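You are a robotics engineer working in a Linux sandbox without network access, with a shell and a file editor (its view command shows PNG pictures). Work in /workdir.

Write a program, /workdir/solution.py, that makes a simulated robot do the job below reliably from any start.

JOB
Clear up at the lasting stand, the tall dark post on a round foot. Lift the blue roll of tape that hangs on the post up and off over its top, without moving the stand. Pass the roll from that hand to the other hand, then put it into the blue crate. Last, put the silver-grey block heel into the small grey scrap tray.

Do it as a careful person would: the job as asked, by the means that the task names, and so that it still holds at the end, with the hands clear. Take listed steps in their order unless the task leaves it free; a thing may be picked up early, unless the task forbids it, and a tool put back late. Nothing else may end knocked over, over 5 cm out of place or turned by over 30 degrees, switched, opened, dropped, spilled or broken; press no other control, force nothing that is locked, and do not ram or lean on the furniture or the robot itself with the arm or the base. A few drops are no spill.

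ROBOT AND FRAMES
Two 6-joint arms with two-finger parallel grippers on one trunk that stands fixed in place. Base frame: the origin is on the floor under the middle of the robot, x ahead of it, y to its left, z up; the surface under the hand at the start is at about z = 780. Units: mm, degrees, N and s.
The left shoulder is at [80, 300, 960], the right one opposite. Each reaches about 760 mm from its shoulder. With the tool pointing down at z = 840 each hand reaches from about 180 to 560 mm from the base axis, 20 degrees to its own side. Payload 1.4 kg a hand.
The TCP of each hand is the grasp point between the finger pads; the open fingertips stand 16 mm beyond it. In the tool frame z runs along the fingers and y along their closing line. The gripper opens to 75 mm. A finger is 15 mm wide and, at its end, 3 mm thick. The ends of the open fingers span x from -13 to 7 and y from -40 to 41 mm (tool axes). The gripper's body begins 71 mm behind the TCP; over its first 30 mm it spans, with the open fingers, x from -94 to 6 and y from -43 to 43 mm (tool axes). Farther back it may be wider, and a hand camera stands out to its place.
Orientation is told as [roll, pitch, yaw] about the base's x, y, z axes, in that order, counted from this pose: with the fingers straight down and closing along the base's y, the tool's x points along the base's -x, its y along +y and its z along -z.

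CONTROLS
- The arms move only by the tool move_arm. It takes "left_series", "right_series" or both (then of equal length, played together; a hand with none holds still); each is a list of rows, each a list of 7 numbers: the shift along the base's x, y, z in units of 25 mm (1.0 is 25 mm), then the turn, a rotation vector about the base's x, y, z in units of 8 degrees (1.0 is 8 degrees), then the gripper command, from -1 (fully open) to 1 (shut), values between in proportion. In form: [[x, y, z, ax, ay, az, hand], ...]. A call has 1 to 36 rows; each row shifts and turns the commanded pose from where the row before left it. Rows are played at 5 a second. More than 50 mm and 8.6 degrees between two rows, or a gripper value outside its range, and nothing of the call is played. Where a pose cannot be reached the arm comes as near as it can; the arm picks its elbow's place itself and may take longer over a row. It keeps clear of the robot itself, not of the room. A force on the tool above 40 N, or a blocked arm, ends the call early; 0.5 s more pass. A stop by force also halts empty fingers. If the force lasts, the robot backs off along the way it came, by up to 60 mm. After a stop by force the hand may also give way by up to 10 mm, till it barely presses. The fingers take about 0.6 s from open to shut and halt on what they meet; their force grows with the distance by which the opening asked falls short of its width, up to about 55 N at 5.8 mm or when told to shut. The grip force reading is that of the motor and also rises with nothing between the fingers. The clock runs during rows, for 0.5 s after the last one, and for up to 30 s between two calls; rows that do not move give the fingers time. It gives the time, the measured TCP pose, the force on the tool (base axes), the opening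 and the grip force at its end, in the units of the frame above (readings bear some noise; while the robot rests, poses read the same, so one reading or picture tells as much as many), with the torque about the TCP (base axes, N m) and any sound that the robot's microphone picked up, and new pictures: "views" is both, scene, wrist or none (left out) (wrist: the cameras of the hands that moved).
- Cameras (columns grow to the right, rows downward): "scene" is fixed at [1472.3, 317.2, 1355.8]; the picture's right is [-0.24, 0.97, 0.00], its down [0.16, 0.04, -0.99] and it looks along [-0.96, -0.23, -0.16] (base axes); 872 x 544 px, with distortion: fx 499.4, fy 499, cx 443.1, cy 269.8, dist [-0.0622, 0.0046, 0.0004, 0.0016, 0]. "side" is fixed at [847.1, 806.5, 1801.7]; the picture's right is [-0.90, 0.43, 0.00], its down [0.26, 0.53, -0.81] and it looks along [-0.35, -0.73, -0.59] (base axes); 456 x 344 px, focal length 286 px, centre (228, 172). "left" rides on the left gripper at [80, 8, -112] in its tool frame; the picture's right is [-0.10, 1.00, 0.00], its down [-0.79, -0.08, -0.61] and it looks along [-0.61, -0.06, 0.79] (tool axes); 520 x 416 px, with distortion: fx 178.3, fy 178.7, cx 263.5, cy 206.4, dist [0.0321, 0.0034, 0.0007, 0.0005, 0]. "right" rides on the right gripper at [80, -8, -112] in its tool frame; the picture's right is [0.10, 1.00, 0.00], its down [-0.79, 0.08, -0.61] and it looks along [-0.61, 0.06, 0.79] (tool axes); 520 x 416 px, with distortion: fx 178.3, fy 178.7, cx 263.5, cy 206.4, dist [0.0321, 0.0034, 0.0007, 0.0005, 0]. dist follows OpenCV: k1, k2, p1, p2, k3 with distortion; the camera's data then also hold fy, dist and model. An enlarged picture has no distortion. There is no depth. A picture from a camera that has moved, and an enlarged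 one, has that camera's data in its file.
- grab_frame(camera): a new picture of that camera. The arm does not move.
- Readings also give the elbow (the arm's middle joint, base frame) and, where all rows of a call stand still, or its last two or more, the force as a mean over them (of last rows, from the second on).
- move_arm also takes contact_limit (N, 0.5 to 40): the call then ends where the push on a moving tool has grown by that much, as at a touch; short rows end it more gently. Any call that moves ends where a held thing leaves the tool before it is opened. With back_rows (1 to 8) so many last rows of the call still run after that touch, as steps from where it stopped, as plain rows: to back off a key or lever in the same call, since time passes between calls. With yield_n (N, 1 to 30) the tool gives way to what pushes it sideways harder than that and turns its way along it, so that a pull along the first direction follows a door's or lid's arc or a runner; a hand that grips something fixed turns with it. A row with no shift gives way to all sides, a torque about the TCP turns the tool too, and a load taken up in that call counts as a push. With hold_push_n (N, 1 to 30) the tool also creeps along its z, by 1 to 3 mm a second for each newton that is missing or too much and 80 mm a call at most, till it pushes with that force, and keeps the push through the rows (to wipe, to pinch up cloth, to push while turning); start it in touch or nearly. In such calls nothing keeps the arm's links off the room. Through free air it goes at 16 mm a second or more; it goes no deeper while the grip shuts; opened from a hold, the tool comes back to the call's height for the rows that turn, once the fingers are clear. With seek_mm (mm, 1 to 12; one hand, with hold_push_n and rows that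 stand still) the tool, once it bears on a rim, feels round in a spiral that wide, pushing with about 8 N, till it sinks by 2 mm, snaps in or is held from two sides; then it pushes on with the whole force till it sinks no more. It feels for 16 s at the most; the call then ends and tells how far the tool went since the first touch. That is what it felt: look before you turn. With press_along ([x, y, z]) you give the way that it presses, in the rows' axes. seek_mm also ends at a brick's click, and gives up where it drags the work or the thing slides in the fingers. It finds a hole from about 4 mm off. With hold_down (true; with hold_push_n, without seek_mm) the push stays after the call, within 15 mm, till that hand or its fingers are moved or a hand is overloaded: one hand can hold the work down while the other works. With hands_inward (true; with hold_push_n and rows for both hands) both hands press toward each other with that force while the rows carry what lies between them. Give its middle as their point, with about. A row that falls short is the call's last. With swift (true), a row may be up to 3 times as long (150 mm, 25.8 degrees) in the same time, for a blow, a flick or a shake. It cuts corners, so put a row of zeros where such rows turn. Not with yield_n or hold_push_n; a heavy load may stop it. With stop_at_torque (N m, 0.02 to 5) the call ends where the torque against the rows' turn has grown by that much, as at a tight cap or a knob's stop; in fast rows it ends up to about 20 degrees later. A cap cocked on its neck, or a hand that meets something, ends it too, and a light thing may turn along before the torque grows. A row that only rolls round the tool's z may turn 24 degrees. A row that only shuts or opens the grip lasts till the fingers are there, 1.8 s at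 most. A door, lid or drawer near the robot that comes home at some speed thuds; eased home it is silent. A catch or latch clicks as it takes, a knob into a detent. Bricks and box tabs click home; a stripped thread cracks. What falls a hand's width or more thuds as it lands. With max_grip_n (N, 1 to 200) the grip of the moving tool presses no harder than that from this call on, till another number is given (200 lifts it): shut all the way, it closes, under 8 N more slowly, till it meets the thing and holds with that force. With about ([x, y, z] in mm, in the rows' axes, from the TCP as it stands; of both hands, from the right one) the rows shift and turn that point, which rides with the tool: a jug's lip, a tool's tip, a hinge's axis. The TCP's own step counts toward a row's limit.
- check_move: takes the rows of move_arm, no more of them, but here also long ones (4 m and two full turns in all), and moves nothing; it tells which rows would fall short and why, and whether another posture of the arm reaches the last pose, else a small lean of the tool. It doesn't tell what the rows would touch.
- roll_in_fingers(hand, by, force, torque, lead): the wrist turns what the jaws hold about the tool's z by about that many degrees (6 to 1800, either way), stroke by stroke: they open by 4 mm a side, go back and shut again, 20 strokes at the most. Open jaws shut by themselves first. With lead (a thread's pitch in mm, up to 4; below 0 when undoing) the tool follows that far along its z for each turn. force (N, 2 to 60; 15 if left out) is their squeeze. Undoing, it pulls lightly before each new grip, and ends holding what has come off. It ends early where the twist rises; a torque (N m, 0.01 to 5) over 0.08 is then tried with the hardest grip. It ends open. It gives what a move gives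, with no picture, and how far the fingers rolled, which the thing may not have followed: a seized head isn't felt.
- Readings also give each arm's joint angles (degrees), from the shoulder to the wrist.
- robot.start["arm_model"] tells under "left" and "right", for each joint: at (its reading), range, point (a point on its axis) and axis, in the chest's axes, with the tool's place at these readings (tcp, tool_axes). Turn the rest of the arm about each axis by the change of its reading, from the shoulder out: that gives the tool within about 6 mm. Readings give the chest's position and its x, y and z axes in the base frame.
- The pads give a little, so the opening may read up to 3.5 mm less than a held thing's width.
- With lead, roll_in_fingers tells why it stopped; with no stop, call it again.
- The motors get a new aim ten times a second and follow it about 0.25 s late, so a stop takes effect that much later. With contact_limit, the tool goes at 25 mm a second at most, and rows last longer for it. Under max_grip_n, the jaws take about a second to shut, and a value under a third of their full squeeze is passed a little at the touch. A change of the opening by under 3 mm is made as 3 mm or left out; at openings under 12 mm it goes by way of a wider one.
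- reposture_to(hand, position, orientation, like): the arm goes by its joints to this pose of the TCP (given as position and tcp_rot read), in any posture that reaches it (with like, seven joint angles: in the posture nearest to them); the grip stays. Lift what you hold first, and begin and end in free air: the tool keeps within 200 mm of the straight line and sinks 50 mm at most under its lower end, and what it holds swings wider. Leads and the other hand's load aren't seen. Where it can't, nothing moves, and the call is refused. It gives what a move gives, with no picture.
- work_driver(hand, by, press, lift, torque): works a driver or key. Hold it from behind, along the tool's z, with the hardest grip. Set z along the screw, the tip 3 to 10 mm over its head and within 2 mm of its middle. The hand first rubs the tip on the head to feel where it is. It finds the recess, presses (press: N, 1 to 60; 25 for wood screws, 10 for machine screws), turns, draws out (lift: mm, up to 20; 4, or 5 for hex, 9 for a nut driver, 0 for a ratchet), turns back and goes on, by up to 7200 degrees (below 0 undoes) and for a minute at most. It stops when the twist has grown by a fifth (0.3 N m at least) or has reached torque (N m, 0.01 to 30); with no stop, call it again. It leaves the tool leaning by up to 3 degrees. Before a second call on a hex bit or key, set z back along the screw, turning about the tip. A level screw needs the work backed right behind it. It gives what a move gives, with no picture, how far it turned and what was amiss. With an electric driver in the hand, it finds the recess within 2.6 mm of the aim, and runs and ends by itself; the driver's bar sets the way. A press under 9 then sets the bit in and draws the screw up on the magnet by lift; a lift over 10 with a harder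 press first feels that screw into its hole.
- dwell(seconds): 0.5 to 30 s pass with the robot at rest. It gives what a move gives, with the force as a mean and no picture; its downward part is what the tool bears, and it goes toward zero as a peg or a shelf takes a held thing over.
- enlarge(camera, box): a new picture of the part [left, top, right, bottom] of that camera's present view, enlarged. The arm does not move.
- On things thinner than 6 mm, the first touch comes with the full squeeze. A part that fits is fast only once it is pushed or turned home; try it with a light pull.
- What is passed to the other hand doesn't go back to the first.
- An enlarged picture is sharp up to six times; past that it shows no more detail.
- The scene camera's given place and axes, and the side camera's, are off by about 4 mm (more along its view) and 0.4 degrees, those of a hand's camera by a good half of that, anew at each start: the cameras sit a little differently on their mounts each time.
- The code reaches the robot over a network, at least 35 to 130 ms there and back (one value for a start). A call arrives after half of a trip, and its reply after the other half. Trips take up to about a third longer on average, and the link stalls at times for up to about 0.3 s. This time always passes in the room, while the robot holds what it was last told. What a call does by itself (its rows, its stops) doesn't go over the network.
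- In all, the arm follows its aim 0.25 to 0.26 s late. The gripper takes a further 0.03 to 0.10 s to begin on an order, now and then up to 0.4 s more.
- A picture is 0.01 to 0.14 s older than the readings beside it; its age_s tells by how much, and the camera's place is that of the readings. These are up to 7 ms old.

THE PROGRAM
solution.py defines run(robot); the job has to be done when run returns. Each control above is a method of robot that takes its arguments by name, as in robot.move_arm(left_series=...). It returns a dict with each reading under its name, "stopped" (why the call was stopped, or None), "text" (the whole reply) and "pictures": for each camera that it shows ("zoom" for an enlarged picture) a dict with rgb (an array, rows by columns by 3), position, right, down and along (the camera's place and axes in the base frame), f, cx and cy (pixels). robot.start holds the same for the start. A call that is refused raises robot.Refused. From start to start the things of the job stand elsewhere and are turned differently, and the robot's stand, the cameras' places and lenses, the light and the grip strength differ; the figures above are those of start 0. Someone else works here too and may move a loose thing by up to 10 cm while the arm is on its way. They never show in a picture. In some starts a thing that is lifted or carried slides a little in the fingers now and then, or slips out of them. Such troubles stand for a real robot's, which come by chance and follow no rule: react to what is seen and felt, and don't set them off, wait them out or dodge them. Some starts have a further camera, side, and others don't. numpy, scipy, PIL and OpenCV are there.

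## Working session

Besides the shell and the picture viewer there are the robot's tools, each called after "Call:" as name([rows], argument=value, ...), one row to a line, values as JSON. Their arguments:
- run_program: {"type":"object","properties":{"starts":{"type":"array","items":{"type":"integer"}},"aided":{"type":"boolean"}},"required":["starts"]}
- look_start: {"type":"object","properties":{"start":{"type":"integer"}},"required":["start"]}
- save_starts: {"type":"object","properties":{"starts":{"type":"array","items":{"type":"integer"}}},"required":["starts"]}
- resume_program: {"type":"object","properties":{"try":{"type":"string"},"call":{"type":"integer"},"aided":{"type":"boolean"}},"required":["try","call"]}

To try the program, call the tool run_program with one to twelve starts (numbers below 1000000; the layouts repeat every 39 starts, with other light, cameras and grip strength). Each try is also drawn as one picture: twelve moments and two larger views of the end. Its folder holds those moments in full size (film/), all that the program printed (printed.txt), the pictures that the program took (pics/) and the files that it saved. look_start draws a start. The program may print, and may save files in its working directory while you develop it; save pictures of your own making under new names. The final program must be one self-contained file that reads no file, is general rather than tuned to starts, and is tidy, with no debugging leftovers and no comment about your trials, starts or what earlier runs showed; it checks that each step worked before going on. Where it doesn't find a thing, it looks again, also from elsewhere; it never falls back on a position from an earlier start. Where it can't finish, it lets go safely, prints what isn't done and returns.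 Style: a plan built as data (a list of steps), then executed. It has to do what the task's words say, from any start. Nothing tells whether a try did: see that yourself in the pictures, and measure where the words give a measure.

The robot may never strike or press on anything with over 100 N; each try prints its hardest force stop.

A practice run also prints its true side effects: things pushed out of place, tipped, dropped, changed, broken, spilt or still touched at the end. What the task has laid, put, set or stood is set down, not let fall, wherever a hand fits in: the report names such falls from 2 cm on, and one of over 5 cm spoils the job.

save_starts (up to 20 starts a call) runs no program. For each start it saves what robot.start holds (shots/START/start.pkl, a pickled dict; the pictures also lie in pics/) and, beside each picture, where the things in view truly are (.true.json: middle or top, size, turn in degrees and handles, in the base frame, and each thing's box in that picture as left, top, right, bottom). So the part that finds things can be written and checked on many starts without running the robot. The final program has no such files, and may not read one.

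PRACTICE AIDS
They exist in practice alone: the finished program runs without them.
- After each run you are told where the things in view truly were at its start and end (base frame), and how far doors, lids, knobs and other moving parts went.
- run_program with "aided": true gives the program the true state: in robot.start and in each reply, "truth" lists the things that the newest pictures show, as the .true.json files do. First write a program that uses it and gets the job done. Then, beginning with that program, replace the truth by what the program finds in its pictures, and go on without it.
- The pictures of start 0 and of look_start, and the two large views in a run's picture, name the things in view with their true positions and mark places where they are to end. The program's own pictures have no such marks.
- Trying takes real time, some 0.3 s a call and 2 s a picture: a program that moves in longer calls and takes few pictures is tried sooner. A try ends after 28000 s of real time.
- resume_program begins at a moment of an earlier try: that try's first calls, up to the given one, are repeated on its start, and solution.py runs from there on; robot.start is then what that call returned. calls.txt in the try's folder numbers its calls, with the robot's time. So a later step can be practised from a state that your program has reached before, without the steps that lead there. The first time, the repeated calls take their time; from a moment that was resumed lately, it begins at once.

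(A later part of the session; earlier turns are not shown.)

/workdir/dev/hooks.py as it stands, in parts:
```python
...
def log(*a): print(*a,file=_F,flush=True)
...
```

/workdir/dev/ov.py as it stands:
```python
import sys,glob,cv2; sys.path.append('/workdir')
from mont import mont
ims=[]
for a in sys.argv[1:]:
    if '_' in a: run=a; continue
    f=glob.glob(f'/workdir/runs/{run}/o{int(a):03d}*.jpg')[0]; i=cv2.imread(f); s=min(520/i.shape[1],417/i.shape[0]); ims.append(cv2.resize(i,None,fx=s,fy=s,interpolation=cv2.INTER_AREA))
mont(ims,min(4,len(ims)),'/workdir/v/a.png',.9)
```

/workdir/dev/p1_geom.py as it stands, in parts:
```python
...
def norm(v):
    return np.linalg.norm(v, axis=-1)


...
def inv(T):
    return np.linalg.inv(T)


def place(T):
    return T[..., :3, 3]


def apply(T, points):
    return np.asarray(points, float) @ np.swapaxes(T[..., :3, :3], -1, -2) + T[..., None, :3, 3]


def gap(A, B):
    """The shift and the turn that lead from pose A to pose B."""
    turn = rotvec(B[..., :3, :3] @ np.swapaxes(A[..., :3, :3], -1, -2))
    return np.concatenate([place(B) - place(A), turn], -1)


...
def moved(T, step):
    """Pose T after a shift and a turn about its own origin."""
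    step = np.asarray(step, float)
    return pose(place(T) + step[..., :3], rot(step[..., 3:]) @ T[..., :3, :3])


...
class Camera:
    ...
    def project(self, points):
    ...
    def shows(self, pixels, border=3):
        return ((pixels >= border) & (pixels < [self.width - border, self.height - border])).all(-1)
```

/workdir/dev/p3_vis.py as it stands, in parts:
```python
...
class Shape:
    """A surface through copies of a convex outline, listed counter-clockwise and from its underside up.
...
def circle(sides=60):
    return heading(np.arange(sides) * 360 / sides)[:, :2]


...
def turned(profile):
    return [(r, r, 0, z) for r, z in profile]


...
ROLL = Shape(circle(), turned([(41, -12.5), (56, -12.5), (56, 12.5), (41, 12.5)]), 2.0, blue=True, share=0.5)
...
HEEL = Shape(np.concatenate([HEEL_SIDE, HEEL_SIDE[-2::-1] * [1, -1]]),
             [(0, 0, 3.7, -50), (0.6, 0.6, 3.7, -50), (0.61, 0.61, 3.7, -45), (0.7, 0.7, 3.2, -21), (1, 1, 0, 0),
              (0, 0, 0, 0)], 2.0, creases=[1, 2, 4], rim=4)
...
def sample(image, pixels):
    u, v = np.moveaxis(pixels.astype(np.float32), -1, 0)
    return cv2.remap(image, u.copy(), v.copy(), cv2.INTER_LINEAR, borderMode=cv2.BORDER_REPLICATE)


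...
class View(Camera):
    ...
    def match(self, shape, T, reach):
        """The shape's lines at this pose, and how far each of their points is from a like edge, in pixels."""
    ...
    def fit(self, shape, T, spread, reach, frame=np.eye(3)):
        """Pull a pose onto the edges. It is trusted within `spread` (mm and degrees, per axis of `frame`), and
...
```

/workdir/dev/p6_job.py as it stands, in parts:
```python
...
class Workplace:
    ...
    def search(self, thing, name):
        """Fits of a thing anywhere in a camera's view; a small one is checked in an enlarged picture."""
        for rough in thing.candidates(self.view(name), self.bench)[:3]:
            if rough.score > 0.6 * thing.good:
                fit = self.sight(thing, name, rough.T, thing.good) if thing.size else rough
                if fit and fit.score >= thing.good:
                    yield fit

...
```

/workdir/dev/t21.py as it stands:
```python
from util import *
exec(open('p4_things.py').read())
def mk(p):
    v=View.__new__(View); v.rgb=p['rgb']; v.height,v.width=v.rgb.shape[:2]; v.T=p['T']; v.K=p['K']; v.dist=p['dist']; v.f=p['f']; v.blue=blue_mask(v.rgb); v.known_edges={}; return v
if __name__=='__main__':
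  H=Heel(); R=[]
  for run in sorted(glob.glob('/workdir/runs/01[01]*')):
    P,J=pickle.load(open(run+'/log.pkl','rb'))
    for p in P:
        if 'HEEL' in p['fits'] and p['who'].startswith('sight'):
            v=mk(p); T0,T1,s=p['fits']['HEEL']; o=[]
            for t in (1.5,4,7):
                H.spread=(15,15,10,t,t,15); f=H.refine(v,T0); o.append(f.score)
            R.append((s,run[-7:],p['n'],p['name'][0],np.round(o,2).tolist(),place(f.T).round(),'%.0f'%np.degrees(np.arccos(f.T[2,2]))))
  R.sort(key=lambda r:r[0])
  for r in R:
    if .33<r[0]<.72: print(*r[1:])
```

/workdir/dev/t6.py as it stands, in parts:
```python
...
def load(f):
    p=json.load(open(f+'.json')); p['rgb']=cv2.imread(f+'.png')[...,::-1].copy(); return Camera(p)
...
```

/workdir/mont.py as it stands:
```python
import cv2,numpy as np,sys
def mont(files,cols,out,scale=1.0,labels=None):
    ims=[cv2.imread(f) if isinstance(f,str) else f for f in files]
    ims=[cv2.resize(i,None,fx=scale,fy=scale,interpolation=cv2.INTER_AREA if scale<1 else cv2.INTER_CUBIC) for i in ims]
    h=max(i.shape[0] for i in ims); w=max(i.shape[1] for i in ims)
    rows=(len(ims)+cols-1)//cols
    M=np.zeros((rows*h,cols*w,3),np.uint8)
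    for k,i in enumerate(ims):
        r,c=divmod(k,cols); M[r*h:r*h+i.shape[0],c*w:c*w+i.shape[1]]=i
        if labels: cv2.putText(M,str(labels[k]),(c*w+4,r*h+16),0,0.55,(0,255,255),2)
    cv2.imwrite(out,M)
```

View /workdir/v/a.png

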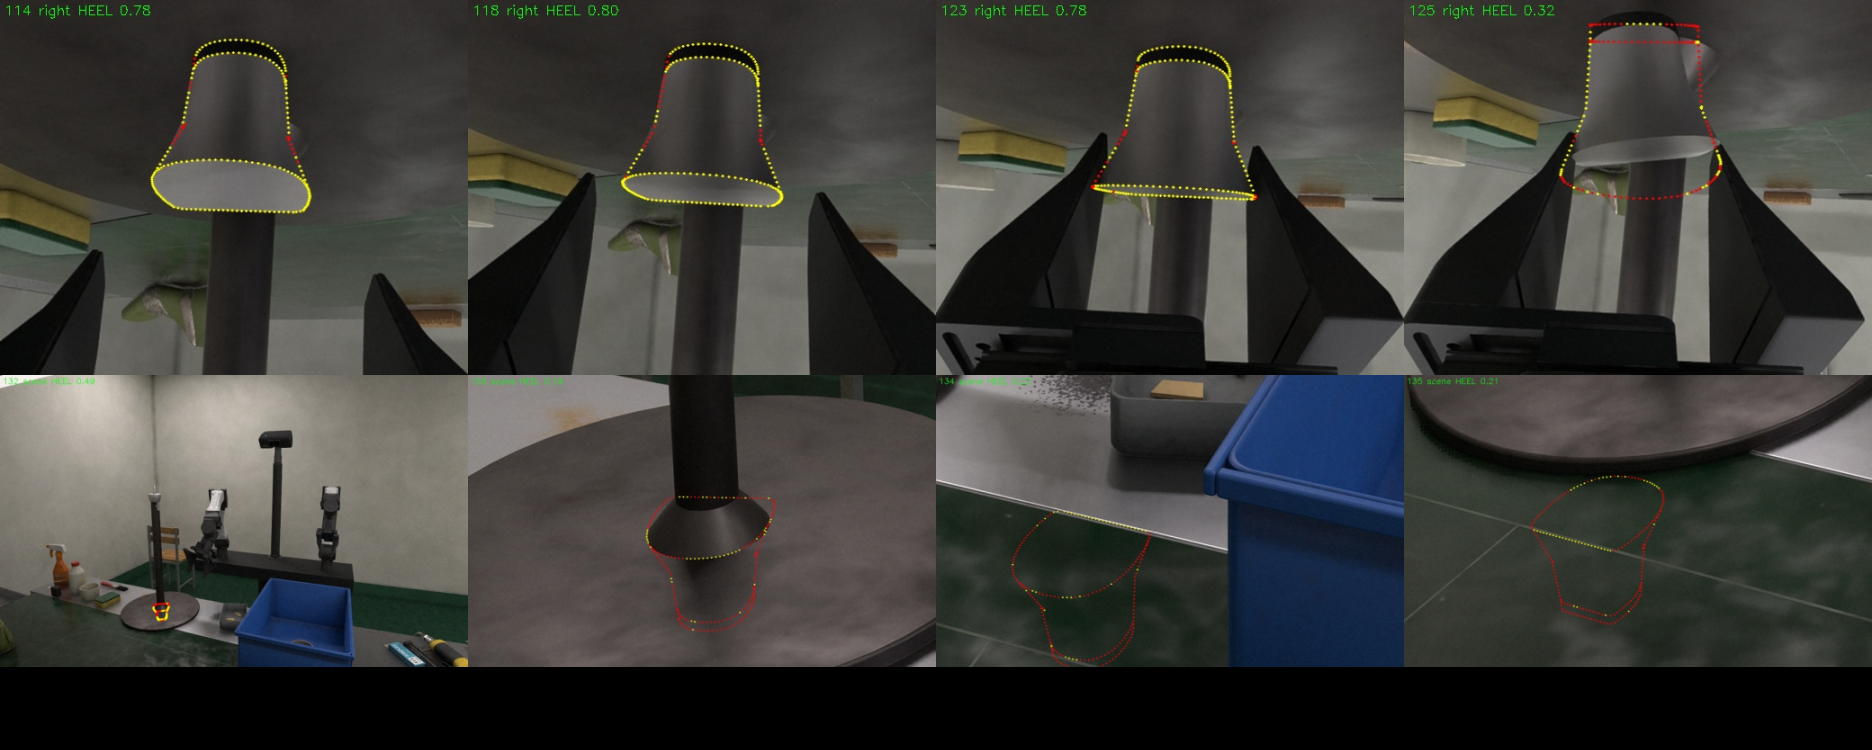

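```bash
cd /workdir/runs; ls -d 01[0-2]* | tr '\n' ' '; echo; python3 - <<'E'
import glob,re,numpy as np
for d in sorted(glob.glob('/workdir/runs/01[0-2]*')):
    out=[]; w=[]
    for l in open(d+'/log.txt'):
        m=re.match(r'\s+see#(\d+) (\w+) check_hold\S+ (ROLL|HEEL) ([\d.]+).* d \[(.*?)\]',l)
        if m:
            v=np.array(m[5].split(),float)
            if np.linalg.norm(v[:3])>3.5 or np.linalg.norm(v[3:])>6 or float(m[4])<.5: out.append('%s#%s %s %.0fmm %.0fdeg'%(m[3][0],m[1],m[4],np.linalg.norm(v[:3]),np.linalg.norm(v[3:])))
    print(d[-11:],' | '.join(out))
E
tail -c 1500 012_start28/calls.txt | head -5; grep -n "set_opening<grasp\|slide<pick_up" 012_start20/log.txt | cut -c1-200
```

```text
010_start1 010_start14 010_start35 011_start2 011_start3 011_start4 011_start5 011_start6 011_start7 011_start8 011_start9 012_start11 012_start12 012_start13 012_start15 012_start16 012_start17 012_start18 012_start19 012_start20 012_start28 
/010_start1 
010_start14 
010_start35 R#65 0.48 1mm 1deg
/011_start2 H#111 0.74 4mm 1deg
/011_start3 
/011_start4 R#45 0.57 9mm 3deg
/011_start5 R#50 0.37 11mm 12deg | R#70 0.59 4mm 1deg
/011_start6 
/011_start7 
/011_start8 R#46 0.40 12mm 4deg
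/011_start9 R#52 0.43 21mm 16deg | R#54 0.89 14mm 14deg | R#59 0.67 14mm 1deg | R#61 0.42 6mm 5deg | H#157 0.81 1mm 6deg
012_start11 R#42 0.90 1mm 15deg | R#47 0.74 0mm 15deg | R#50 0.53 12mm 14deg | R#69 0.46 4mm 15deg | R#89 0.48 4mm 0deg | R#91 0.52 5mm 1deg
012_start12 R#70 0.44 3mm 1deg
012_start13 R#46 0.88 1mm 16deg
012_start15 R#41 0.67 0mm 15deg | R#51 0.85 2mm 17deg | R#70 0.77 4mm 0deg
012_start16 R#41 0.64 0mm 14deg | R#61 0.94 1mm 13deg | R#67 0.93 1mm 17deg | R#71 0.93 1mm 17deg | R#74 0.93 0mm 14deg | R#84 0.93 1mm 17deg | R#87 0.92 1mm 17deg | R#97 0.92 0mm 14deg | R#106 0.92 1mm 15deg | R#110 0.93 1mm 14deg | R#113 0.93 0mm 18deg
012_start17 R#39 0.93 1mm 16deg | R#42 0.95 1mm 17deg | R#47 0.92 1mm 16deg | R#70 0.34 7mm 8deg
012_start18 R#40 0.61 0mm 17deg | R#47 0.93 1mm 15deg | R#52 0.82 0mm 16deg | R#54 0.86 2mm 15deg
012_start19 R#42 0.95 1mm 17deg | R#47 0.94 1mm 18deg | R#49 0.87 1mm 18deg | R#66 0.73 0mm 16deg | R#86 0.31 8mm 8deg
012_start20 R#35 0.91 0mm 18deg | R#39 0.92 1mm 18deg | R#47 0.91 1mm 17deg | R#49 0.72 2mm 6deg | R#69 0.34 9mm 8deg
012_start28 R#42 0.90 1mm 15deg | R#47 0.95 1mm 17deg | R#50 0.90 1mm 14deg | H#125 0.32 11mm 27deg
 455.5 s enlarge
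338 459.6 s move_arm
339 459.7 s grab_frame
340 460.1 s enlarge
341 460.4 s enlarge
28:#23 t49 r set_opening<grasp<take_hanging_roll 0 [ 332.4 -323.  1274.1] lag [ 0.5  0.2  1.7  0.2 -0.4  0. ] F [ 0.1 -1.8 -0.2] w 60.0
38:#33 t67 r set_opening<grasp<take_hanging_roll 0 [ 467.4 -365.7 1227.3] lag [ 2.2 -0.5  0.8 -0.1  0.2  0.7] F [-2.6  0.9 -0.1] w 24.7
58:#50 t100 l set_opening<grasp<offer_and_take 0 [ 319.   300.6 1014.9] lag [ 0.6 -0.6  0.8 -0.  -0.2 -0.1] F [ 1.1 -1.2  1.4] w 45.0
68:#60 t117 l set_opening<grasp<offer_and_take 0 [ 471.6   64.9 1025.4] lag [ 2.4 -0.4 -2.9  0.5  0.2  0.6] F [-0.7  1.   1.1] w 18.8
111:#103 t187 r set_opening<grasp<pick_up 0 [ 381.4 -252.3 1016.8] lag [-2.9 -1.  -0.3 -0.2  0.1 -0.1] F [2.1 0.7 0.5] w 74.6
121:#113 t203 r set_opening<grasp<pick_up 0 [ 488.3 -295.2  827.6] lag [ 1.2  0.6 -1.   0.3 -0.   0.2] F [-2.8  0.3  1.3] w 58.3
125:#116 t207 r slide<pick_up<put_into 6 [ 485.3 -294.1  869. ] lag [0. 0. 0. 0. 0. 0.] F [-0.3 -0.4 -0.1] w 0.0
134:#125 t220 r set_opening<grasp<pick_up 0 [ 444.4 -256.8  959.9] lag [ 0.4  0.3  4.4  0.  -0.9 -0.4] F [ 1.8 -0.9 -0.9] w 74.3
144:#135 t235 r set_opening<grasp<pick_up 0 [ 496.9 -307.4  828. ] lag [ 1.2 -0.8 -1.2  0.1 -0.3  0.1] F [-3.4  0.6  0.2] w 58.6
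146:#137 t238 r slide<pick_up<put_into 6 [ 493.1 -307.6  867. ] lag [ 4.7 -0.6 10.1  0.2 -1.5 -0. ] F [ 0.5  0.6 -2.8] w 58.6
```

View /workdir/runs/012_start28/film.png

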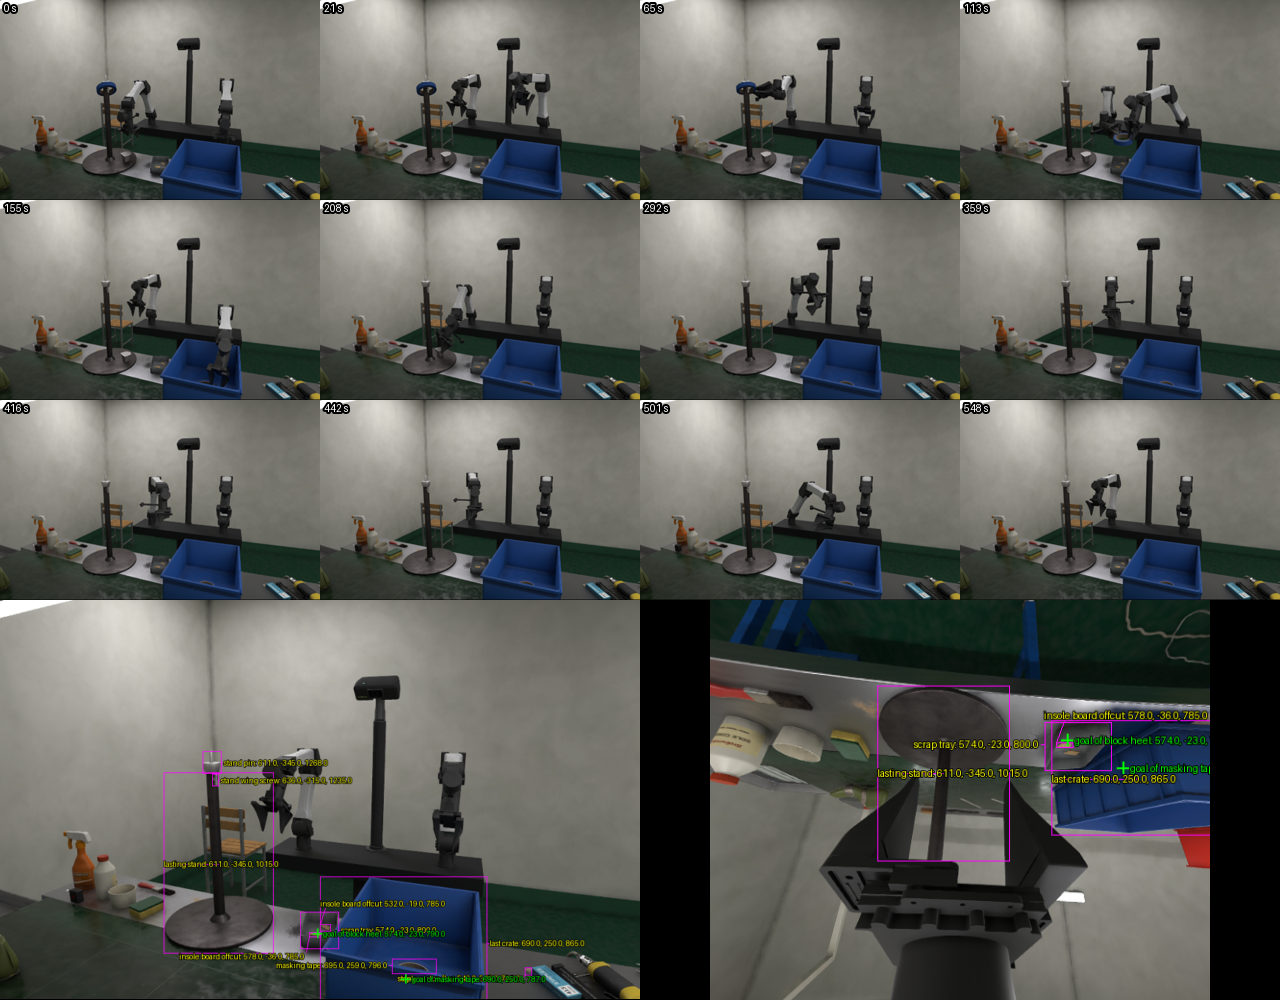

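```bash
cd /workdir/dev; cat util.py; cat > t22.py <<'E'
from t21 import *
P,J=pickle.load(open('/workdir/runs/012_start28/log.pkl','rb'))
for p in P:
    if p['n'] in(118,123,125):
        print(p['n'],[t for k,t in p['truth'].items() if 'heel' in k])
        if p['n']==125:
            v=mk(p); T0=p['fits']['HEEL'][0]; rng=np.random.default_rng(0); R=[]
            for k in range(150):
                f=v.fit(HEEL,moved(T0,rng.normal(0,[6,6,6,12,12,12])),(15,15,15,20,20,20),7); R.append((f.score,f.T))
            R.sort(key=lambda r:-r[0])
            for s,T in R[:6]: print(round(s,2),gap(T0,T).round(1))
E
OMP_NUM_THREADS=1 python3 t22.py
python3 - <<'E'
import glob,re,pickle,numpy as np
for d in sorted(glob.glob('/workdir/runs/01[0-2]*')):
    P,J=pickle.load(open(d+'/log.pkl','rb'))
    o=[]
    for p in P:
        if p['who'].startswith('sight<grasp<pick_up') and 'HEEL' in p['fits']:
            T=p['fits']['HEEL'][1]; o.append('cam dz %.0f'%(p['T'][2,3]-T[2,3]))
    w=[l.split()[-1] for l in open(d+'/log.txt') if re.search(r' (set_opening<grasp<pick_up|slide<pick_up|travel<travel<set_down) ',l) and l.split()[2]=='r']
    print(d[-11:],o,w)
E
```

```text
for f in ('p1_geom','p2_kin','p3_vis'): exec(open('/workdir/dev/'+f+'.py').read())
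import pickle,glob,sys,json,time
sys.path.append('/workdir')
from mont import mont
np.set_printoptions(precision=1,suppress=True,linewidth=170)
N0=unit([-.451,-.481,.752])
def draw(v,shape,T,img=None,col=(0,255,255),r=12):
    img=v.rgb[...,::-1].copy() if img is None else img
    P,_,_,d,_=v.match(shape,T,1)
    for u,k in zip(v.project(P),d): cv2.circle(img,(int(u[0]*16),int(u[1]*16)),r,col if k<1.6 else (0,0,255),-1,cv2.LINE_AA,4)
    return img
def truths(things):
    T={t['name']:t for t in things}; o={}
    for k,n,dz in (('crate','last crate',85),('tray','scrap tray',20),('heel','block heel',25),('post','lasting stand',265)):
        if n in T: o[k]=pose(np.array(T[n]['centre'])+[0,0,dz],rot(T[n]['yaw']*Z))
    if 'masking tape' in T: o['ring']=pose(T['masking tape']['centre'],axes(N0,X))
    return o
def shot_truth(s): return truths([t for f in glob.glob(f'/workdir/shots/{s}/pics/*.true.json') for t in json.load(open(f))['things']])
118 [{'name': 'block heel', 'centre': [549.0, -306.0, 816.0], 'size': [56.0, 59.0, 50.0], 'yaw': -30.0, 'tilt': 0, 'foot_top_z': [791.0, 841.0]}]
123 [{'name': 'block heel', 'centre': [550.0, -305.0, 816.0], 'size': [56.0, 59.0, 50.0], 'yaw': -30.0, 'tilt': 1, 'foot_top_z': [791.0, 842.0]}]
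125 [{'name': 'block heel', 'centre': [548.0, -312.0, 836.0], 'size': [56.0, 59.0, 50.0], 'yaw': -41.0, 'tilt': 11, 'foot_top_z': [805.0, 866.0]}]
0.74 [  5.8  -3.1 -16.2  -8.3   4.3 -15.2]
0.72 [  4.8  -3.1 -15.7  -7.7   5.4  -1.1]
0.7 [  5.   -2.9 -15.8  -7.8   4.9  -5.6]
0.65 [  2.   -0.5 -14.   -8.9   3.2  -5.4]
0.44 [ 10.3  -9.9 -15.7  -8.7   5.7  24. ]
0.4 [ -1.4   5.3  -6.7 -11.2   1.6 -12.3]
/010_start1 [] ['74.8', '57.1', '56.8']
010_start14 [] ['74.5', '59.2', '58.8']
010_start35 [] ['74.5', '58.3', '58.0']
/011_start2 [] ['74.5', '58.6', '58.6']
/011_start3 [] []
/011_start4 [] ['74.5', '74.5', '74.5', '58.2', '58.2']
/011_start5 [] ['74.4', '58.4', '58.4', '75.2', '75.2', '75.2', '75.2']
/011_start6 [] ['74.5', '58.3', '58.3']
/011_start7 [] ['74.7', '58.5', '58.5', '72.6', '72.6', '72.6', '58.3', '58.3']
/011_start8 [] ['74.7', '58.5', '58.5']
/011_start9 [] ['74.6', '58.8', '58.8', '72.8', '58.7', '58.7', '72.7', '72.7']
012_start11 ['cam dz 6'] ['74.6', '58.4', '58.4']
012_start12 ['cam dz 5'] ['74.4', '58.4', '58.4']
012_start13 ['cam dz 27'] ['74.6', '74.6', '74.6', '58.1', '58.1']
012_start15 ['cam dz 23'] ['74.7', '58.7', '58.5']
012_start16 [] []
012_start17 ['cam dz 28'] ['74.6', '58.5', '58.5']
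012_start18 ['cam dz 28'] ['74.5', '58.5', '58.5']
012_start19 ['cam dz 26'] ['75.1', '58.3', '58.3']
012_start20 ['cam dz 25', 'cam dz 6'] ['74.6', '58.3', '74.3', '58.6', '58.4']
012_start28 ['cam dz 7'] ['74.5', '74.5', '74.5', '59.2', '0.0']
```

```bash
cd /workdir/dev; for s in 16 18; do grep "see#" ../runs/012_start$s/log.txt | head -12 | cut -c1-170; ls ../runs/012_start$s | grep ^o0[01] | tr '\n' ' '; echo; done; python3 ov.py 012_start16 6 7 8 9 012_start18 6 7 8 9; for d in ../runs/01[0-2]*; do echo -n "${d: -8} "; grep "see#.* \(scene\|side\) .*\(ROLL\|POST\)" $d/log.txt | head -8 | awk '{printf "%s:%s%s ",substr($2,1,2),substr($4,1,1),$5}'; echo; done
```

```text
  see#5 scene search<spot<survey_with CRATE 0.88 [578.2 252.4 941.6] n [-0.01, 0.01, 1.0] d [-7.8 18.4 -8.4 -0.4 -0.4  0.9]
  see#6 scene search<survey_with<survey ROLL 0.82 [ 816.9  -95.9 1339.6] n [0.01, -0.16, -0.99] d [-75.  489.7  30.8  75.7  52.9  -2.5]
  see#7 scene sight<search<survey_with ROLL 0.66 [ 818.2 -102.5 1342. ] n [0.0, -0.13, -0.99] d [ 1.3 -6.7  2.5  1.5  0.7  1.6]
  see#8 scene sight<survey_with<survey POST 0.28 [ 816.4  -97.6 1395. ] n [-0.0, -0.02, 1.0] d [-1.7  0.9  8.   1.1 -0.2  0. ]
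  see#9 scene sight<search<survey_with ROLL 0.56 [ 504.6 -342.9 1228.8] n [0.81, 0.11, -0.58] d [ 0.6 -1.   0.8  7.1  0.9 -4.8]
  see#10 scene sight<survey_with<survey POST 0.53 [ 499.7 -347.3 1276.1] n [-0.0, 0.0, 1.0] d [-0.9 -3.8  2.3 -0.  -0.2 -0. ]
  see#12 scene sight<spot<calibrate CRATE 0.87 [577.8 253.1 941.1] n [-0.01, 0.0, 1.0] d [-0.3  0.8 -8.9 -0.3 -0.4 -0.1]
  see#13 left sight<spot<calibrate CRATE 0.87 [598.5 261.9 965.8] n [-0.04, -0.03, 1.0] d [20.7  8.8 24.8  1.9 -1.7 -0.2]
  see#15 scene sight<spot<calibrate CRATE 0.89 [577.9 253.3 941. ] n [-0.01, 0.0, 1.0] d [-9.6  0.9 -7.8 -0.7 -0.2  0.6]
  see#16 left sight<spot<calibrate CRATE 0.73 [588.1 248.  954.2] n [0.01, -0.0, 1.0] d [10.2 -5.3 13.2  0.3  0.9 -0.9]
  see#19 scene sight<spot<calibrate CRATE 0.88 [578.2 252.9 941.4] n [-0.01, 0.01, 1.0] d [ -9.1   3.8 -11.   -0.1  -1.1   1. ]
  see#20 right sight<spot<calibrate CRATE 0.73 [572.  249.2 898.1] n [0.04, 0.08, 1.0] d [ -6.2  -3.7 -43.3  -4.1   2.5  -1.4]
o005_CRATE.jpg o006_ROLL.jpg o007_ROLL.jpg o008_POST.jpg o009_ROLL.jpg o010_POST.jpg o012_CRATE.jpg o013_CRATE.jpg o015_CRATE.jpg o016_CRATE.jpg o019_CRATE.jpg 
  see#5 scene search<spot<survey_with CRATE 0.80 [592.2 265.6 943.3] n [0.01, -0.0, 1.0] d [-5.8 13.6 -6.7  0.1  0.8 -0.1]
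  see#6 scene search<survey_with<survey ROLL 0.63 [ 960.   357.5 1260.4] n [0.1, -0.07, -0.99] d [-123.4  778.7    8.6   89.9   21.2  -23.7]
  see#7 scene sight<search<survey_with ROLL 0.76 [ 992.5  212.5 1278.7] n [0.01, -0.1, -1.0] d [  32.5 -145.    18.3   -1.4    5.3    0.2]
  see#8 scene sight<survey_with<survey POST 0.25 [ 992.1  214.5 1323.5] n [-0.0, -0.04, 1.0] d [-0.1 -2.  -0.2  2.6 -0.3  0. ]
  see#9 scene sight<search<survey_with ROLL 0.25 [ 512.8 -338.3 1235.1] n [0.39, 0.52, -0.76] d [ 7.9 -5.1  4.2  1.5  4.4  2.1]
  see#10 scene sight<search<survey_with ROLL 0.34 [1073.9 -402.5 1253. ] n [-0.02, -0.03, -1.0] d [ 0.9 -2.4  1.1  0.1 -1.3 -1.9]
  see#11 side search<survey_with<survey ROLL 0.86 [ 515.2 -342.8 1241.5] n [-0.44, -0.5, 0.75] d [ -9.9   3.9 -19.1   3.6 -25.4 -22.4]
  see#12 side sight<search<survey_with ROLL 0.86 [ 514.8 -342.6 1240.4] n [-0.45, -0.49, 0.75] d [-0.4  0.2 -1.1 -1.  -0.9  0.2]
  see#13 side sight<survey_with<survey POST 0.58 [ 512.3 -346.9 1283.4] n [0.01, -0.0, 1.0] d [ 0.3 -1.4 -2.   0.1  0.4  0. ]
  see#15 scene sight<spot<calibrate CRATE 0.81 [592.2 266.3 943.1] n [0.01, -0.0, 1.0] d [-0.1  0.7 -6.9  0.1  0.8 -0.2]
  see#16 left sight<spot<calibrate CRATE 0.81 [588.8 245.9 932.2] n [0.03, 0.02, 1.0] d [ -3.3 -20.3 -10.9  -1.    0.7  -1.6]
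  see#18 scene sight<spot<calibrate CRATE 0.81 [592.4 264.6 943.7] n [0.01, 0.0, 1.0] d [-2.   2.3 -4.2  0.   0.8  0.4]
o005_CRATE.jpg o006_ROLL.jpg o007_ROLL.jpg o008_POST.jpg o009_ROLL.jpg o010_ROLL.jpg o011_ROLL.jpg o012_ROLL.jpg o013_POST.jpg o015_CRATE.jpg o016_CRATE.jpg o018_CRATE.jpg o019_CRATE.jpg 
0_start1 sc:R0.65 sc:R0.87 sc:P0.50 
_start14 sc:R0.68 sc:R0.88 sc:P0.59 
_start35 sc:R0.74 sc:R0.88 sc:P0.56 
1_start2 sc:R0.71 sc:R0.86 sc:P0.55 
1_start3 sc:R0.66 sc:R0.86 sc:P0.57 
1_start4 sc:R0.69 sc:R0.87 sc:P0.53 
1_start5 sc:R0.69 sc:R0.86 sc:P0.57 
1_start6 sc:R0.67 sc:R0.86 sc:P0.57 
1_start7 sc:R0.68 sc:R0.87 sc:P0.48 
1_start8 sc:R0.93 sc:R0.94 sc:P0.55 
1_start9 sc:R0.61 sc:R0.25 si:R0.72 si:R0.76 si:P0.64 
_start11 sc:R0.80 sc:R0.62 sc:P0.52 
_start12 sc:R0.68 sc:R0.85 sc:P0.51 
_start13 sc:R0.68 sc:R0.87 sc:P0.61 
_start15 sc:R0.71 sc:R0.47 sc:R0.75 sc:P0.59 
_start16 sc:R0.82 sc:R0.66 sc:P0.28 sc:R0.56 sc:P0.53 
_start17 sc:R0.67 sc:R0.86 sc:P0.46 
_start18 sc:R0.63 sc:R0.76 sc:P0.25 sc:R0.25 sc:R0.34 si:R0.86 si:R0.86 si:P0.58 
_start19 sc:R0.73 sc:R0.87 sc:P0.59 
_start20 sc:R0.57 sc:R0.86 sc:P0.58 
_start28 sc:R0.70 sc:R0.86 sc:P0.55 
```

View /workdir/v/a.png

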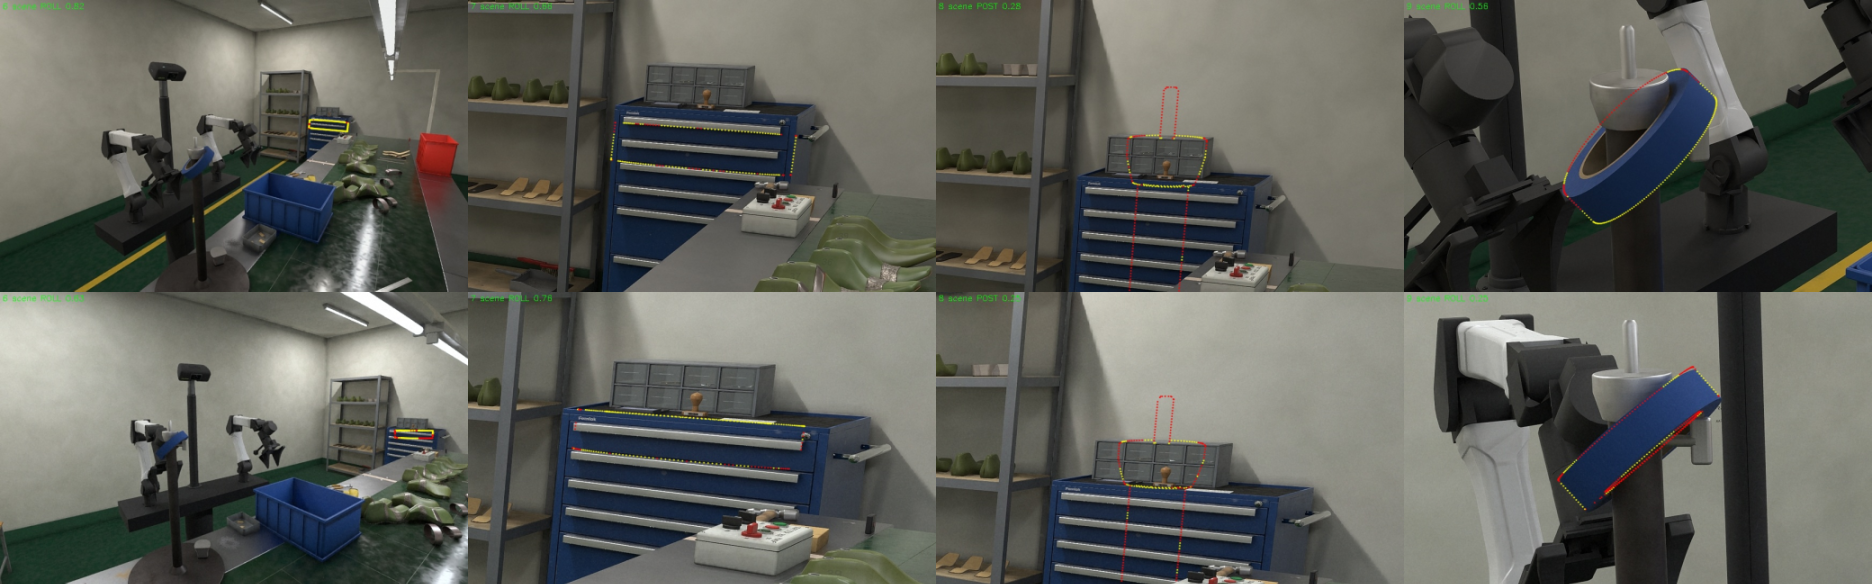

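```bash
cd /workdir/dev; grep -B9 -A8 "TROUBLE" ../runs/012_start11/log.txt | grep -v regroup | cut -c1-175; echo; grep -B6 -A1 "TROUBLE" ../runs/012_start19/log.txt | cut -c1-175; python3 ov.py 012_start11 50 53 54 012_start19 49 52 && echo ok
```

```text
  see#53 left sight<spot<grasp ROLL 0.84 [553.9  16.8 934.9] n [0.08, 0.11, 0.99] d [-14.2 -11.5  -4.8  -1.1   2.4  -0.9]
#54 t109 l slide<grasp<offer_and_take 3 [527.7  85.7 985.2] lag [ 1.9 -3.8 -1.8 -0.6  0.2 -0.4] F [-5.7  2.5 -2.4] w 44.9
#55 t110 l slide<grasp<offer_and_take 2 [534.   78.7 970.1] lag [ 3.8 -3.2  0.2 -0.5 -0.2 -0.4] F [-4.9  1.6 -1.5] w 44.9
#56 t112 l slide<grasp<offer_and_take 2 [545.5  73.6 965.5] lag [ 2.6 -2.  -2.4 -0.3 -0.2 -0.3] F [-4.9  3.1 -1.3] w 44.9
  see#57 left sight<spot<grasp ROLL 0.45 [553.9  15.9 935.1] n [0.08, 0.11, 0.99] d [ 0.  -0.8  0.2  0.1  0.2  2. ]
  see#58 left search<spot<grasp ROLL 0.66 [1140.   330.4  844.5] n [-0.4, 0.46, 0.79] d [589.1 315.7 -75.6 -17.6  45.3  44.8]
  see#59 left sight<search<spot ROLL 0.21 [1112.   324.5  849.9] n [-0.34, 0.39, 0.85] d [-28.   -5.9   5.3   7.3   0.9  -6.1]
  see#60 left sight<search<spot ROLL 0.40 [846.7 297.6 912.6] n [0.07, 0.52, 0.85] d [-15.9  -7.8   5.4  -0.1  -0.9   1.3]
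  see#61 left sight<search<spot ROLL 0.54 [558.5   9.8 917.6] n [0.6, -0.37, 0.71] d [ 2.7 -2.7 -4.1  1.5 -2.7  2.9]
TROUBLE the roll isn't seen before the hand
#62 t118 l set_opening<grasp<offer_and_take 0 [545.7  73.3 965.8] lag [ 2.4 -1.7 -2.7 -0.3 -0.1 -0.3] F [-4.6  2.  -0.9] w 44.9
#63 t119 l slide<grasp<offer_and_take 1 [546.   73.5 966. ] lag [ 1.9 -1.6 -3.2 -0.3 -0.  -0.4] F [-2.5  0.4 -0.3] w 44.9
#64 t121 l slide<grasp<offer_and_take 6 [525.2  97.1 993.2] lag [-1.2  3.8  3.4  0.2 -0.4  0.1] F [ 6.3 -3.1  1.5] w 44.9
#67 t129 l travel<travel<fold 19 [ 322.1  298.4 1017.9] lag [-2.5  1.6 -2.4  0.4  0.5  0.2] F [ 2.6 -0.9  1.8] w 44.9
#68 t136 r travel<travel<offer_and_take 9 [552.1   2.1 939.6] lag [ 2.3 -0.2  3.9  0.4 -1.4  0.1] F [-4.3 -0.9  0.5] w 24.4
  see#69 right check_hold<offer_and_take<hand_over ROLL 0.46 [562.8  56.1 938.5] n [0.0, -0.02, 1.0] d [ 3.   0.5  2.3  3.1 -3.2 13.9]

#53 t104 l slide<grasp<offer_and_take 5 [ 512.5  100.6 1070.4] lag [ 0.1 -2.3 -3.2  0.1  0.1  0.2] F [0.1 0.  0.5] w 44.9
#54 t106 l slide<grasp<offer_and_take 2 [ 520.2   96.5 1057.7] lag [ 2.2 -3.2 -3.6  0.  -0.1  0.3] F [-2.5  2.  -1.1] w 44.9
#55 t107 l slide<grasp<offer_and_take 2 [ 530.3   89.9 1048.2] lag [ 2.6 -2.9 -2.9  0.   0.1  0.1] F [-2.9  1.4 -0.6] w 44.9
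  see#56 left sight<spot<grasp ROLL 0.18 [ 536.    30.1 1012.2] n [0.22, 0.0, 0.97] d [ -0.1  -0.7 -10.3   7.   12.1   1.2]
  see#57 left search<spot<grasp ROLL 0.88 [467.4 107.8 992.2] n [-0.01, -0.7, 0.72] d [-67.9  78.6 -17.6  86.2  33.5  28.8]
  see#58 left sight<search<spot ROLL 0.88 [466.6 103.4 987.7] n [-0.01, -0.7, 0.72] d [-0.9 -4.4 -4.5  0.2  0.2 -0.2]
TROUBLE the roll isn't where it was
#59 t110 l set_opening<grasp<offer_and_take 0 [ 530.4   89.8 1048.2] lag [ 2.5 -2.8 -2.9  0.   0.1  0.1] F [-2.7  1.3 -1.3] w 44.9Traceback (most recent call last):
  File "/workdir/dev/ov.py", line 6, in <module>
    f=glob.glob(f'/workdir/runs/{run}/o{int(a):03d}*.jpg')[0]; i=cv2.imread(f); s=min(520/i.shape[1],417/i.shape[0]); ims.append(cv2.resize(i,None,fx=s,fy=s,interpolation=cv2.INTER_AREA))
      ~~~~~~~~~~~~~~~~~~~~~~~~~~~~~~~~~~~~~~~~~~~~~~~~~~~~^^^
IndexError: list index out of range
```

```bash
cd /workdir/dev; python3 ov.py 012_start11 50 53 57 69 012_start19 49 51 56 58 && echo ok; grep "see#5[0-9]" ../runs/012_start19/log.txt | cut -c1-150|head -3
```

```text
  see#52 left sight<spot<grasp ROLL 0.87 [ 536.1   30.8 1022.5] n [0.01, 0.12, 0.99] d [17.2 10.   6.6 -1.6 -0.  -0.1]
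  see#56 left sight<spot<grasp ROLL 0.18 [ 536.    30.1 1012.2] n [0.22, 0.0, 0.97] d [ -0.1  -0.7 -10.3   7.   12.1   1.2]
  see#57 left search<spot<grasp ROLL 0.88 [467.4 107.8 992.2] n [-0.01, -0.7, 0.72] d [-67.9  78.6 -17.6  86.2  33.5  28.8]Traceback (most recent call last):
  File "/workdir/dev/ov.py", line 6, in <module>
    f=glob.glob(f'/workdir/runs/{run}/o{int(a):03d}*.jpg')[0]; i=cv2.imread(f); s=min(520/i.shape[1],417/i.shape[0]); ims.append(cv2.resize(i,None,fx=s,fy=s,interpolation=cv2.INTER_AREA))
      ~~~~~~~~~~~~~~~~~~~~~~~~~~~~~~~~~~~~~~~~~~~~~~~~~~~~^^^
IndexError: list index out of range
```

```bash
cd /workdir/dev; python3 ov.py 012_start11 50 53 57 69 012_start19 49 52 56 58 && echo ok
```

```text
ok
```

View /workdir/v/a.png

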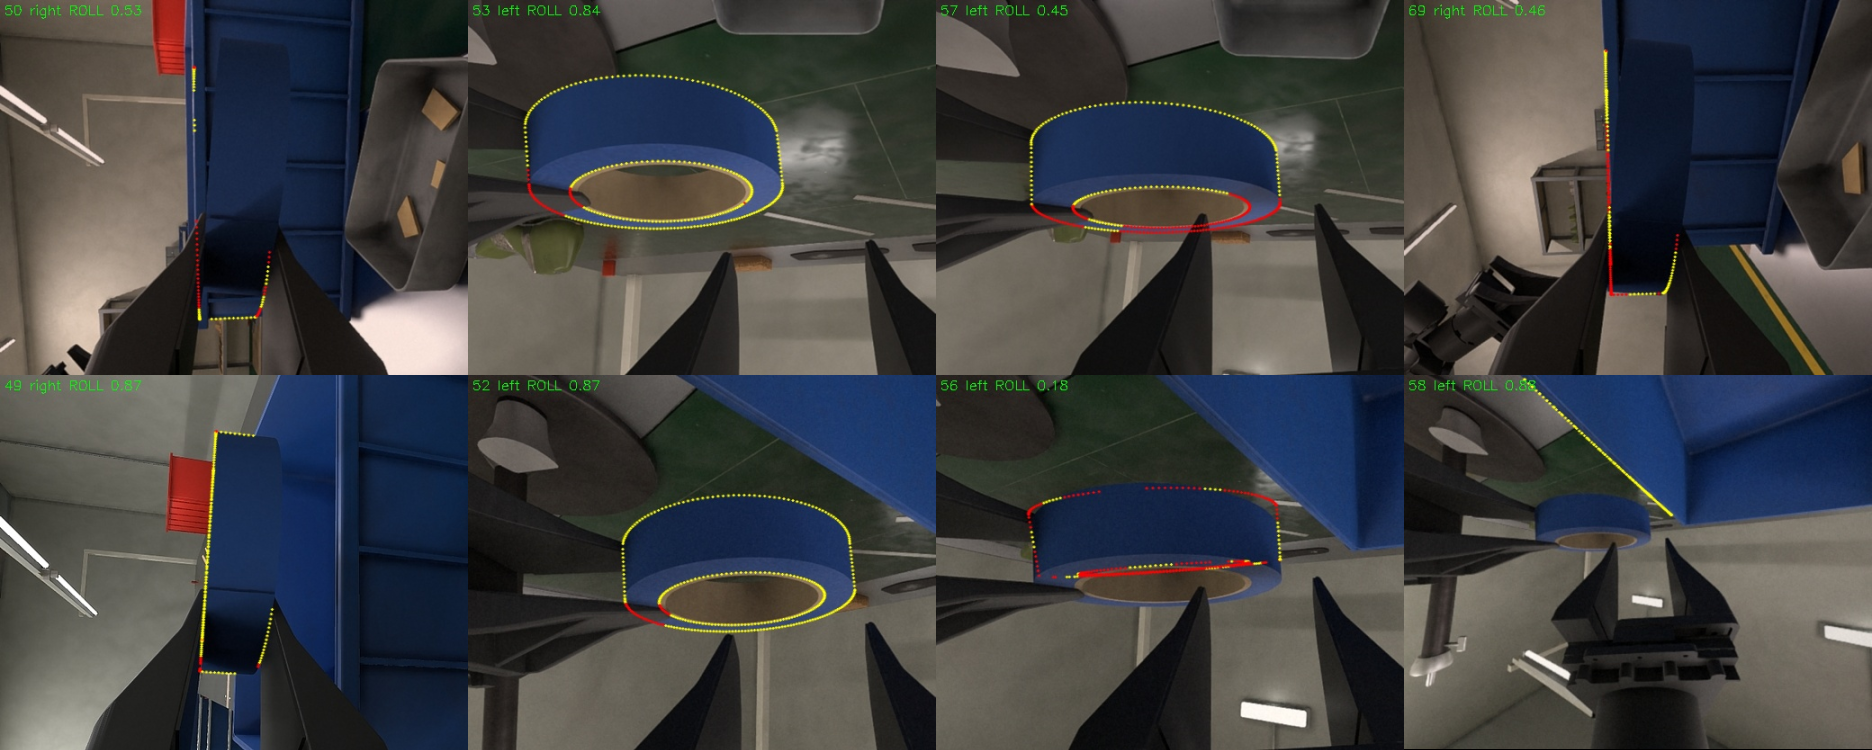

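```bash
cd /workdir/dev; cat > t23.py <<'E'
from t21 import *
FINE=Shape(circle(), turned([(38,-12.5),(41, -12.5), (56, -12.5), (56, 12.5), (41, 12.5),(38,12.5)]), 2.0, creases=[1,2,3,4], share=0.7)
def blueness(v,T):
    eye=apply(inv(T),[v.eye])[0]; m=ROLL.middles.reshape(-1,3); n=ROLL.normals.reshape(-1,3)
    f=((eye-m)*n).sum(1); keep=f>0; px=v.project(apply(T,m[keep])); ok=v.shows(px)
    w=(f[keep]/norm(eye-m[keep]))[ok]
    return (sample(v.blue,px[ok][:,None])[:,0]*w).sum()/(w.sum()+1e-6) if ok.any() else 0
if __name__=='__main__':
  R=[]
  for run in sorted(glob.glob('/workdir/runs/01[0-2]*')):
    P,J=pickle.load(open(run+'/log.pkl','rb'))
    for p in P:
        if 'ROLL' in p['fits'] and not p['who'].startswith('search') and 'search' not in p['who']:
            v=mk(p); T0,T1,s=p['fits']['ROLL']
            sp=(30,30,30,25,25,25)
            a=v.fit(FINE,T1,(5,5,5,5,5,5),1.5); b=v.fit(FINE,T0,sp,4)
            f=max(a,b,key=lambda f:f.score)
            lean=np.degrees(np.arccos(min(abs(f.T[:3,2]@T1[:3,2]),1)))
            R.append((run[-11:].lstrip('/'),p['n'],p['who'][:22],round(s,2),round(a.score,2),round(b.score,2),round(blueness(v,f.T),2),round(norm(place(f.T)-place(T1)),1),round(lean,1),f.T))
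  pickle.dump(R,open('/tmp/r23.pkl','wb'))
  import collections
  G=collections.defaultdict(list)
  for r in R: G[r[2]].append([r[3],max(r[4:6]),*r[6:9]])
  np.set_printoptions(precision=2)
  for k,g in G.items(): g=np.array(g); print(k,len(g),'p10',np.percentile(g,10,0),'med',np.median(g,0))
  for r in R:
    if r[3]<.55 or max(r[4:6])<.5 or r[7]>5: print(*r[:9])
E
OMP_NUM_THREADS=1 python3 t23.py
```

```text
sight<spot<calibrate 46 p10 [0.57 0.73 0.82 0.1  0.  ] med [0.76 0.82 0.86 0.2  0.1 ]
sight<spot<grasp 86 p10 [0.73 0.82 0.86 0.1  0.  ] med [0.87 0.91 0.95 0.3  0.1 ]
check_hold<centre_on_p 84 p10 [0.67 0.89 0.87 0.2  0.03] med [0.92 0.92 0.99 0.3  0.1 ]
check_hold<hand_over<r 24 p10 [0.42 0.64 0.99 0.2  0.03] med [0.86 0.88 1.   0.4  0.2 ]
check_hold<set_down<pu 38 p10 [0.47 0.72 0.74 0.1  0.1 ] med [0.61 0.77 0.84 0.8  0.2 ]
sight<spot<put_into 19 p10 [0.75 0.82 1.   0.58 0.1 ] med [0.78 0.86 1.   0.8  0.1 ]
sight<grasp<take_hangi 10 p10 [0.58 0.86 0.81 0.2  0.1 ] med [0.67 0.91 0.86 0.45 0.25]
check_hold<lift_off<ca 9 p10 [0.76 0.92 0.94 0.18 0.1 ] med [0.91 0.94 0.99 0.2  0.1 ]
check_hold<offer_and_t 11 p10 [0.53 0.81 0.98 0.3  0.1 ] med [0.85 0.88 0.99 0.8  0.4 ]
sight<grasp<offer_and_ 9 p10 [0.18 0.73 0.68 0.08 0.16] med [0.24 0.75 0.73 5.3  6.1 ]
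010_start35 65 check_hold<set_down<pu 0.48 0.75 0.75 0.8 0.3 0.2
011_start4 45 check_hold<hand_over<r 0.57 0.35 0.64 1.0 8.0 3.0
011_start5 19 sight<spot<calibrate 0.32 0.43 0.18 0.98 0.8 0.5
011_start5 50 check_hold<hand_over<r 0.37 0.27 0.78 1.0 10.8 12.0
011_start6 19 sight<spot<calibrate 0.42 0.54 0.52 0.97 0.7 0.8
011_start8 46 check_hold<hand_over<r 0.4 0.65 0.79 1.0 11.9 3.0
011_start9 52 check_hold<hand_over<r 0.43 0.29 0.2 0.96 1.8 0.8
011_start9 61 check_hold<hand_over<r 0.42 0.39 0.63 1.0 6.7 3.8
012_start11 20 sight<spot<calibrate 0.54 0.82 0.26 0.75 0.6 0.1
012_start11 50 check_hold<offer_and_t 0.53 0.48 0.81 1.0 13.2 5.9
012_start11 57 sight<spot<grasp 0.45 0.82 0.82 0.69 0.4 0.1
012_start11 69 check_hold<offer_and_t 0.46 0.52 0.85 1.0 7.9 5.8
012_start11 81 sight<grasp<offer_and_ 0.18 0.22 0.73 0.7 7.4 9.8
012_start11 89 check_hold<set_down<pu 0.48 0.77 0.77 0.72 0.2 0.1
012_start11 91 check_hold<set_down<pu 0.52 0.8 0.8 0.79 2.3 1.0
012_start12 62 sight<grasp<offer_and_ 0.19 0.54 0.74 0.73 5.3 6.9
012_start12 70 check_hold<set_down<pu 0.44 0.82 0.82 0.75 0.1 0.1
012_start12 72 check_hold<set_down<pu 0.52 0.76 0.75 0.85 1.0 0.6
012_start13 22 sight<spot<calibrate 0.25 0.41 0.23 0.96 0.9 0.9
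012_start13 38 sight<grasp<take_hangi 0.43 0.53 0.88 0.84 15.3 5.4
012_start13 67 sight<grasp<offer_and_ 0.51 0.77 0.77 0.76 0.1 0.2
012_start13 75 check_hold<set_down<pu 0.53 0.81 0.81 0.76 0.1 0.1
012_start16 24 sight<spot<calibrate 0.43 0.46 0.26 0.99 0.5 1.0
012_start17 62 sight<grasp<offer_and_ 0.23 0.49 0.73 0.76 4.8 4.5
012_start17 70 check_hold<set_down<pu 0.34 0.47 0.77 0.71 5.8 7.6
012_start18 66 sight<grasp<offer_and_ 0.18 0.36 0.76 0.73 8.6 11.8
012_start18 74 check_hold<set_down<pu 0.52 0.81 0.81 0.77 0.2 0.3
012_start19 56 sight<spot<grasp 0.18 0.37 0.85 0.64 10.4 13.6
012_start19 78 sight<grasp<offer_and_ 0.24 0.44 0.75 0.68 5.8 3.1
012_start19 86 check_hold<set_down<pu 0.31 0.48 0.78 0.67 7.0 7.6
012_start19 88 check_hold<set_down<pu 0.54 0.79 0.8 0.85 3.6 0.8
012_start20 56 sight<spot<grasp 0.54 0.85 0.85 0.73 0.1 0.2
012_start20 61 sight<grasp<offer_and_ 0.34 0.47 0.71 0.68 9.1 6.9
012_start20 69 check_hold<set_down<pu 0.34 0.39 0.8 0.68 7.3 7.8
012_start20 71 check_hold<set_down<pu 0.51 0.76 0.77 0.86 0.6 0.8
012_start28 63 sight<grasp<offer_and_ 0.26 0.38 0.77 0.78 3.9 6.1
012_start28 71 check_hold<set_down<pu 0.5 0.8 0.81 0.8 0.2 0.2
```

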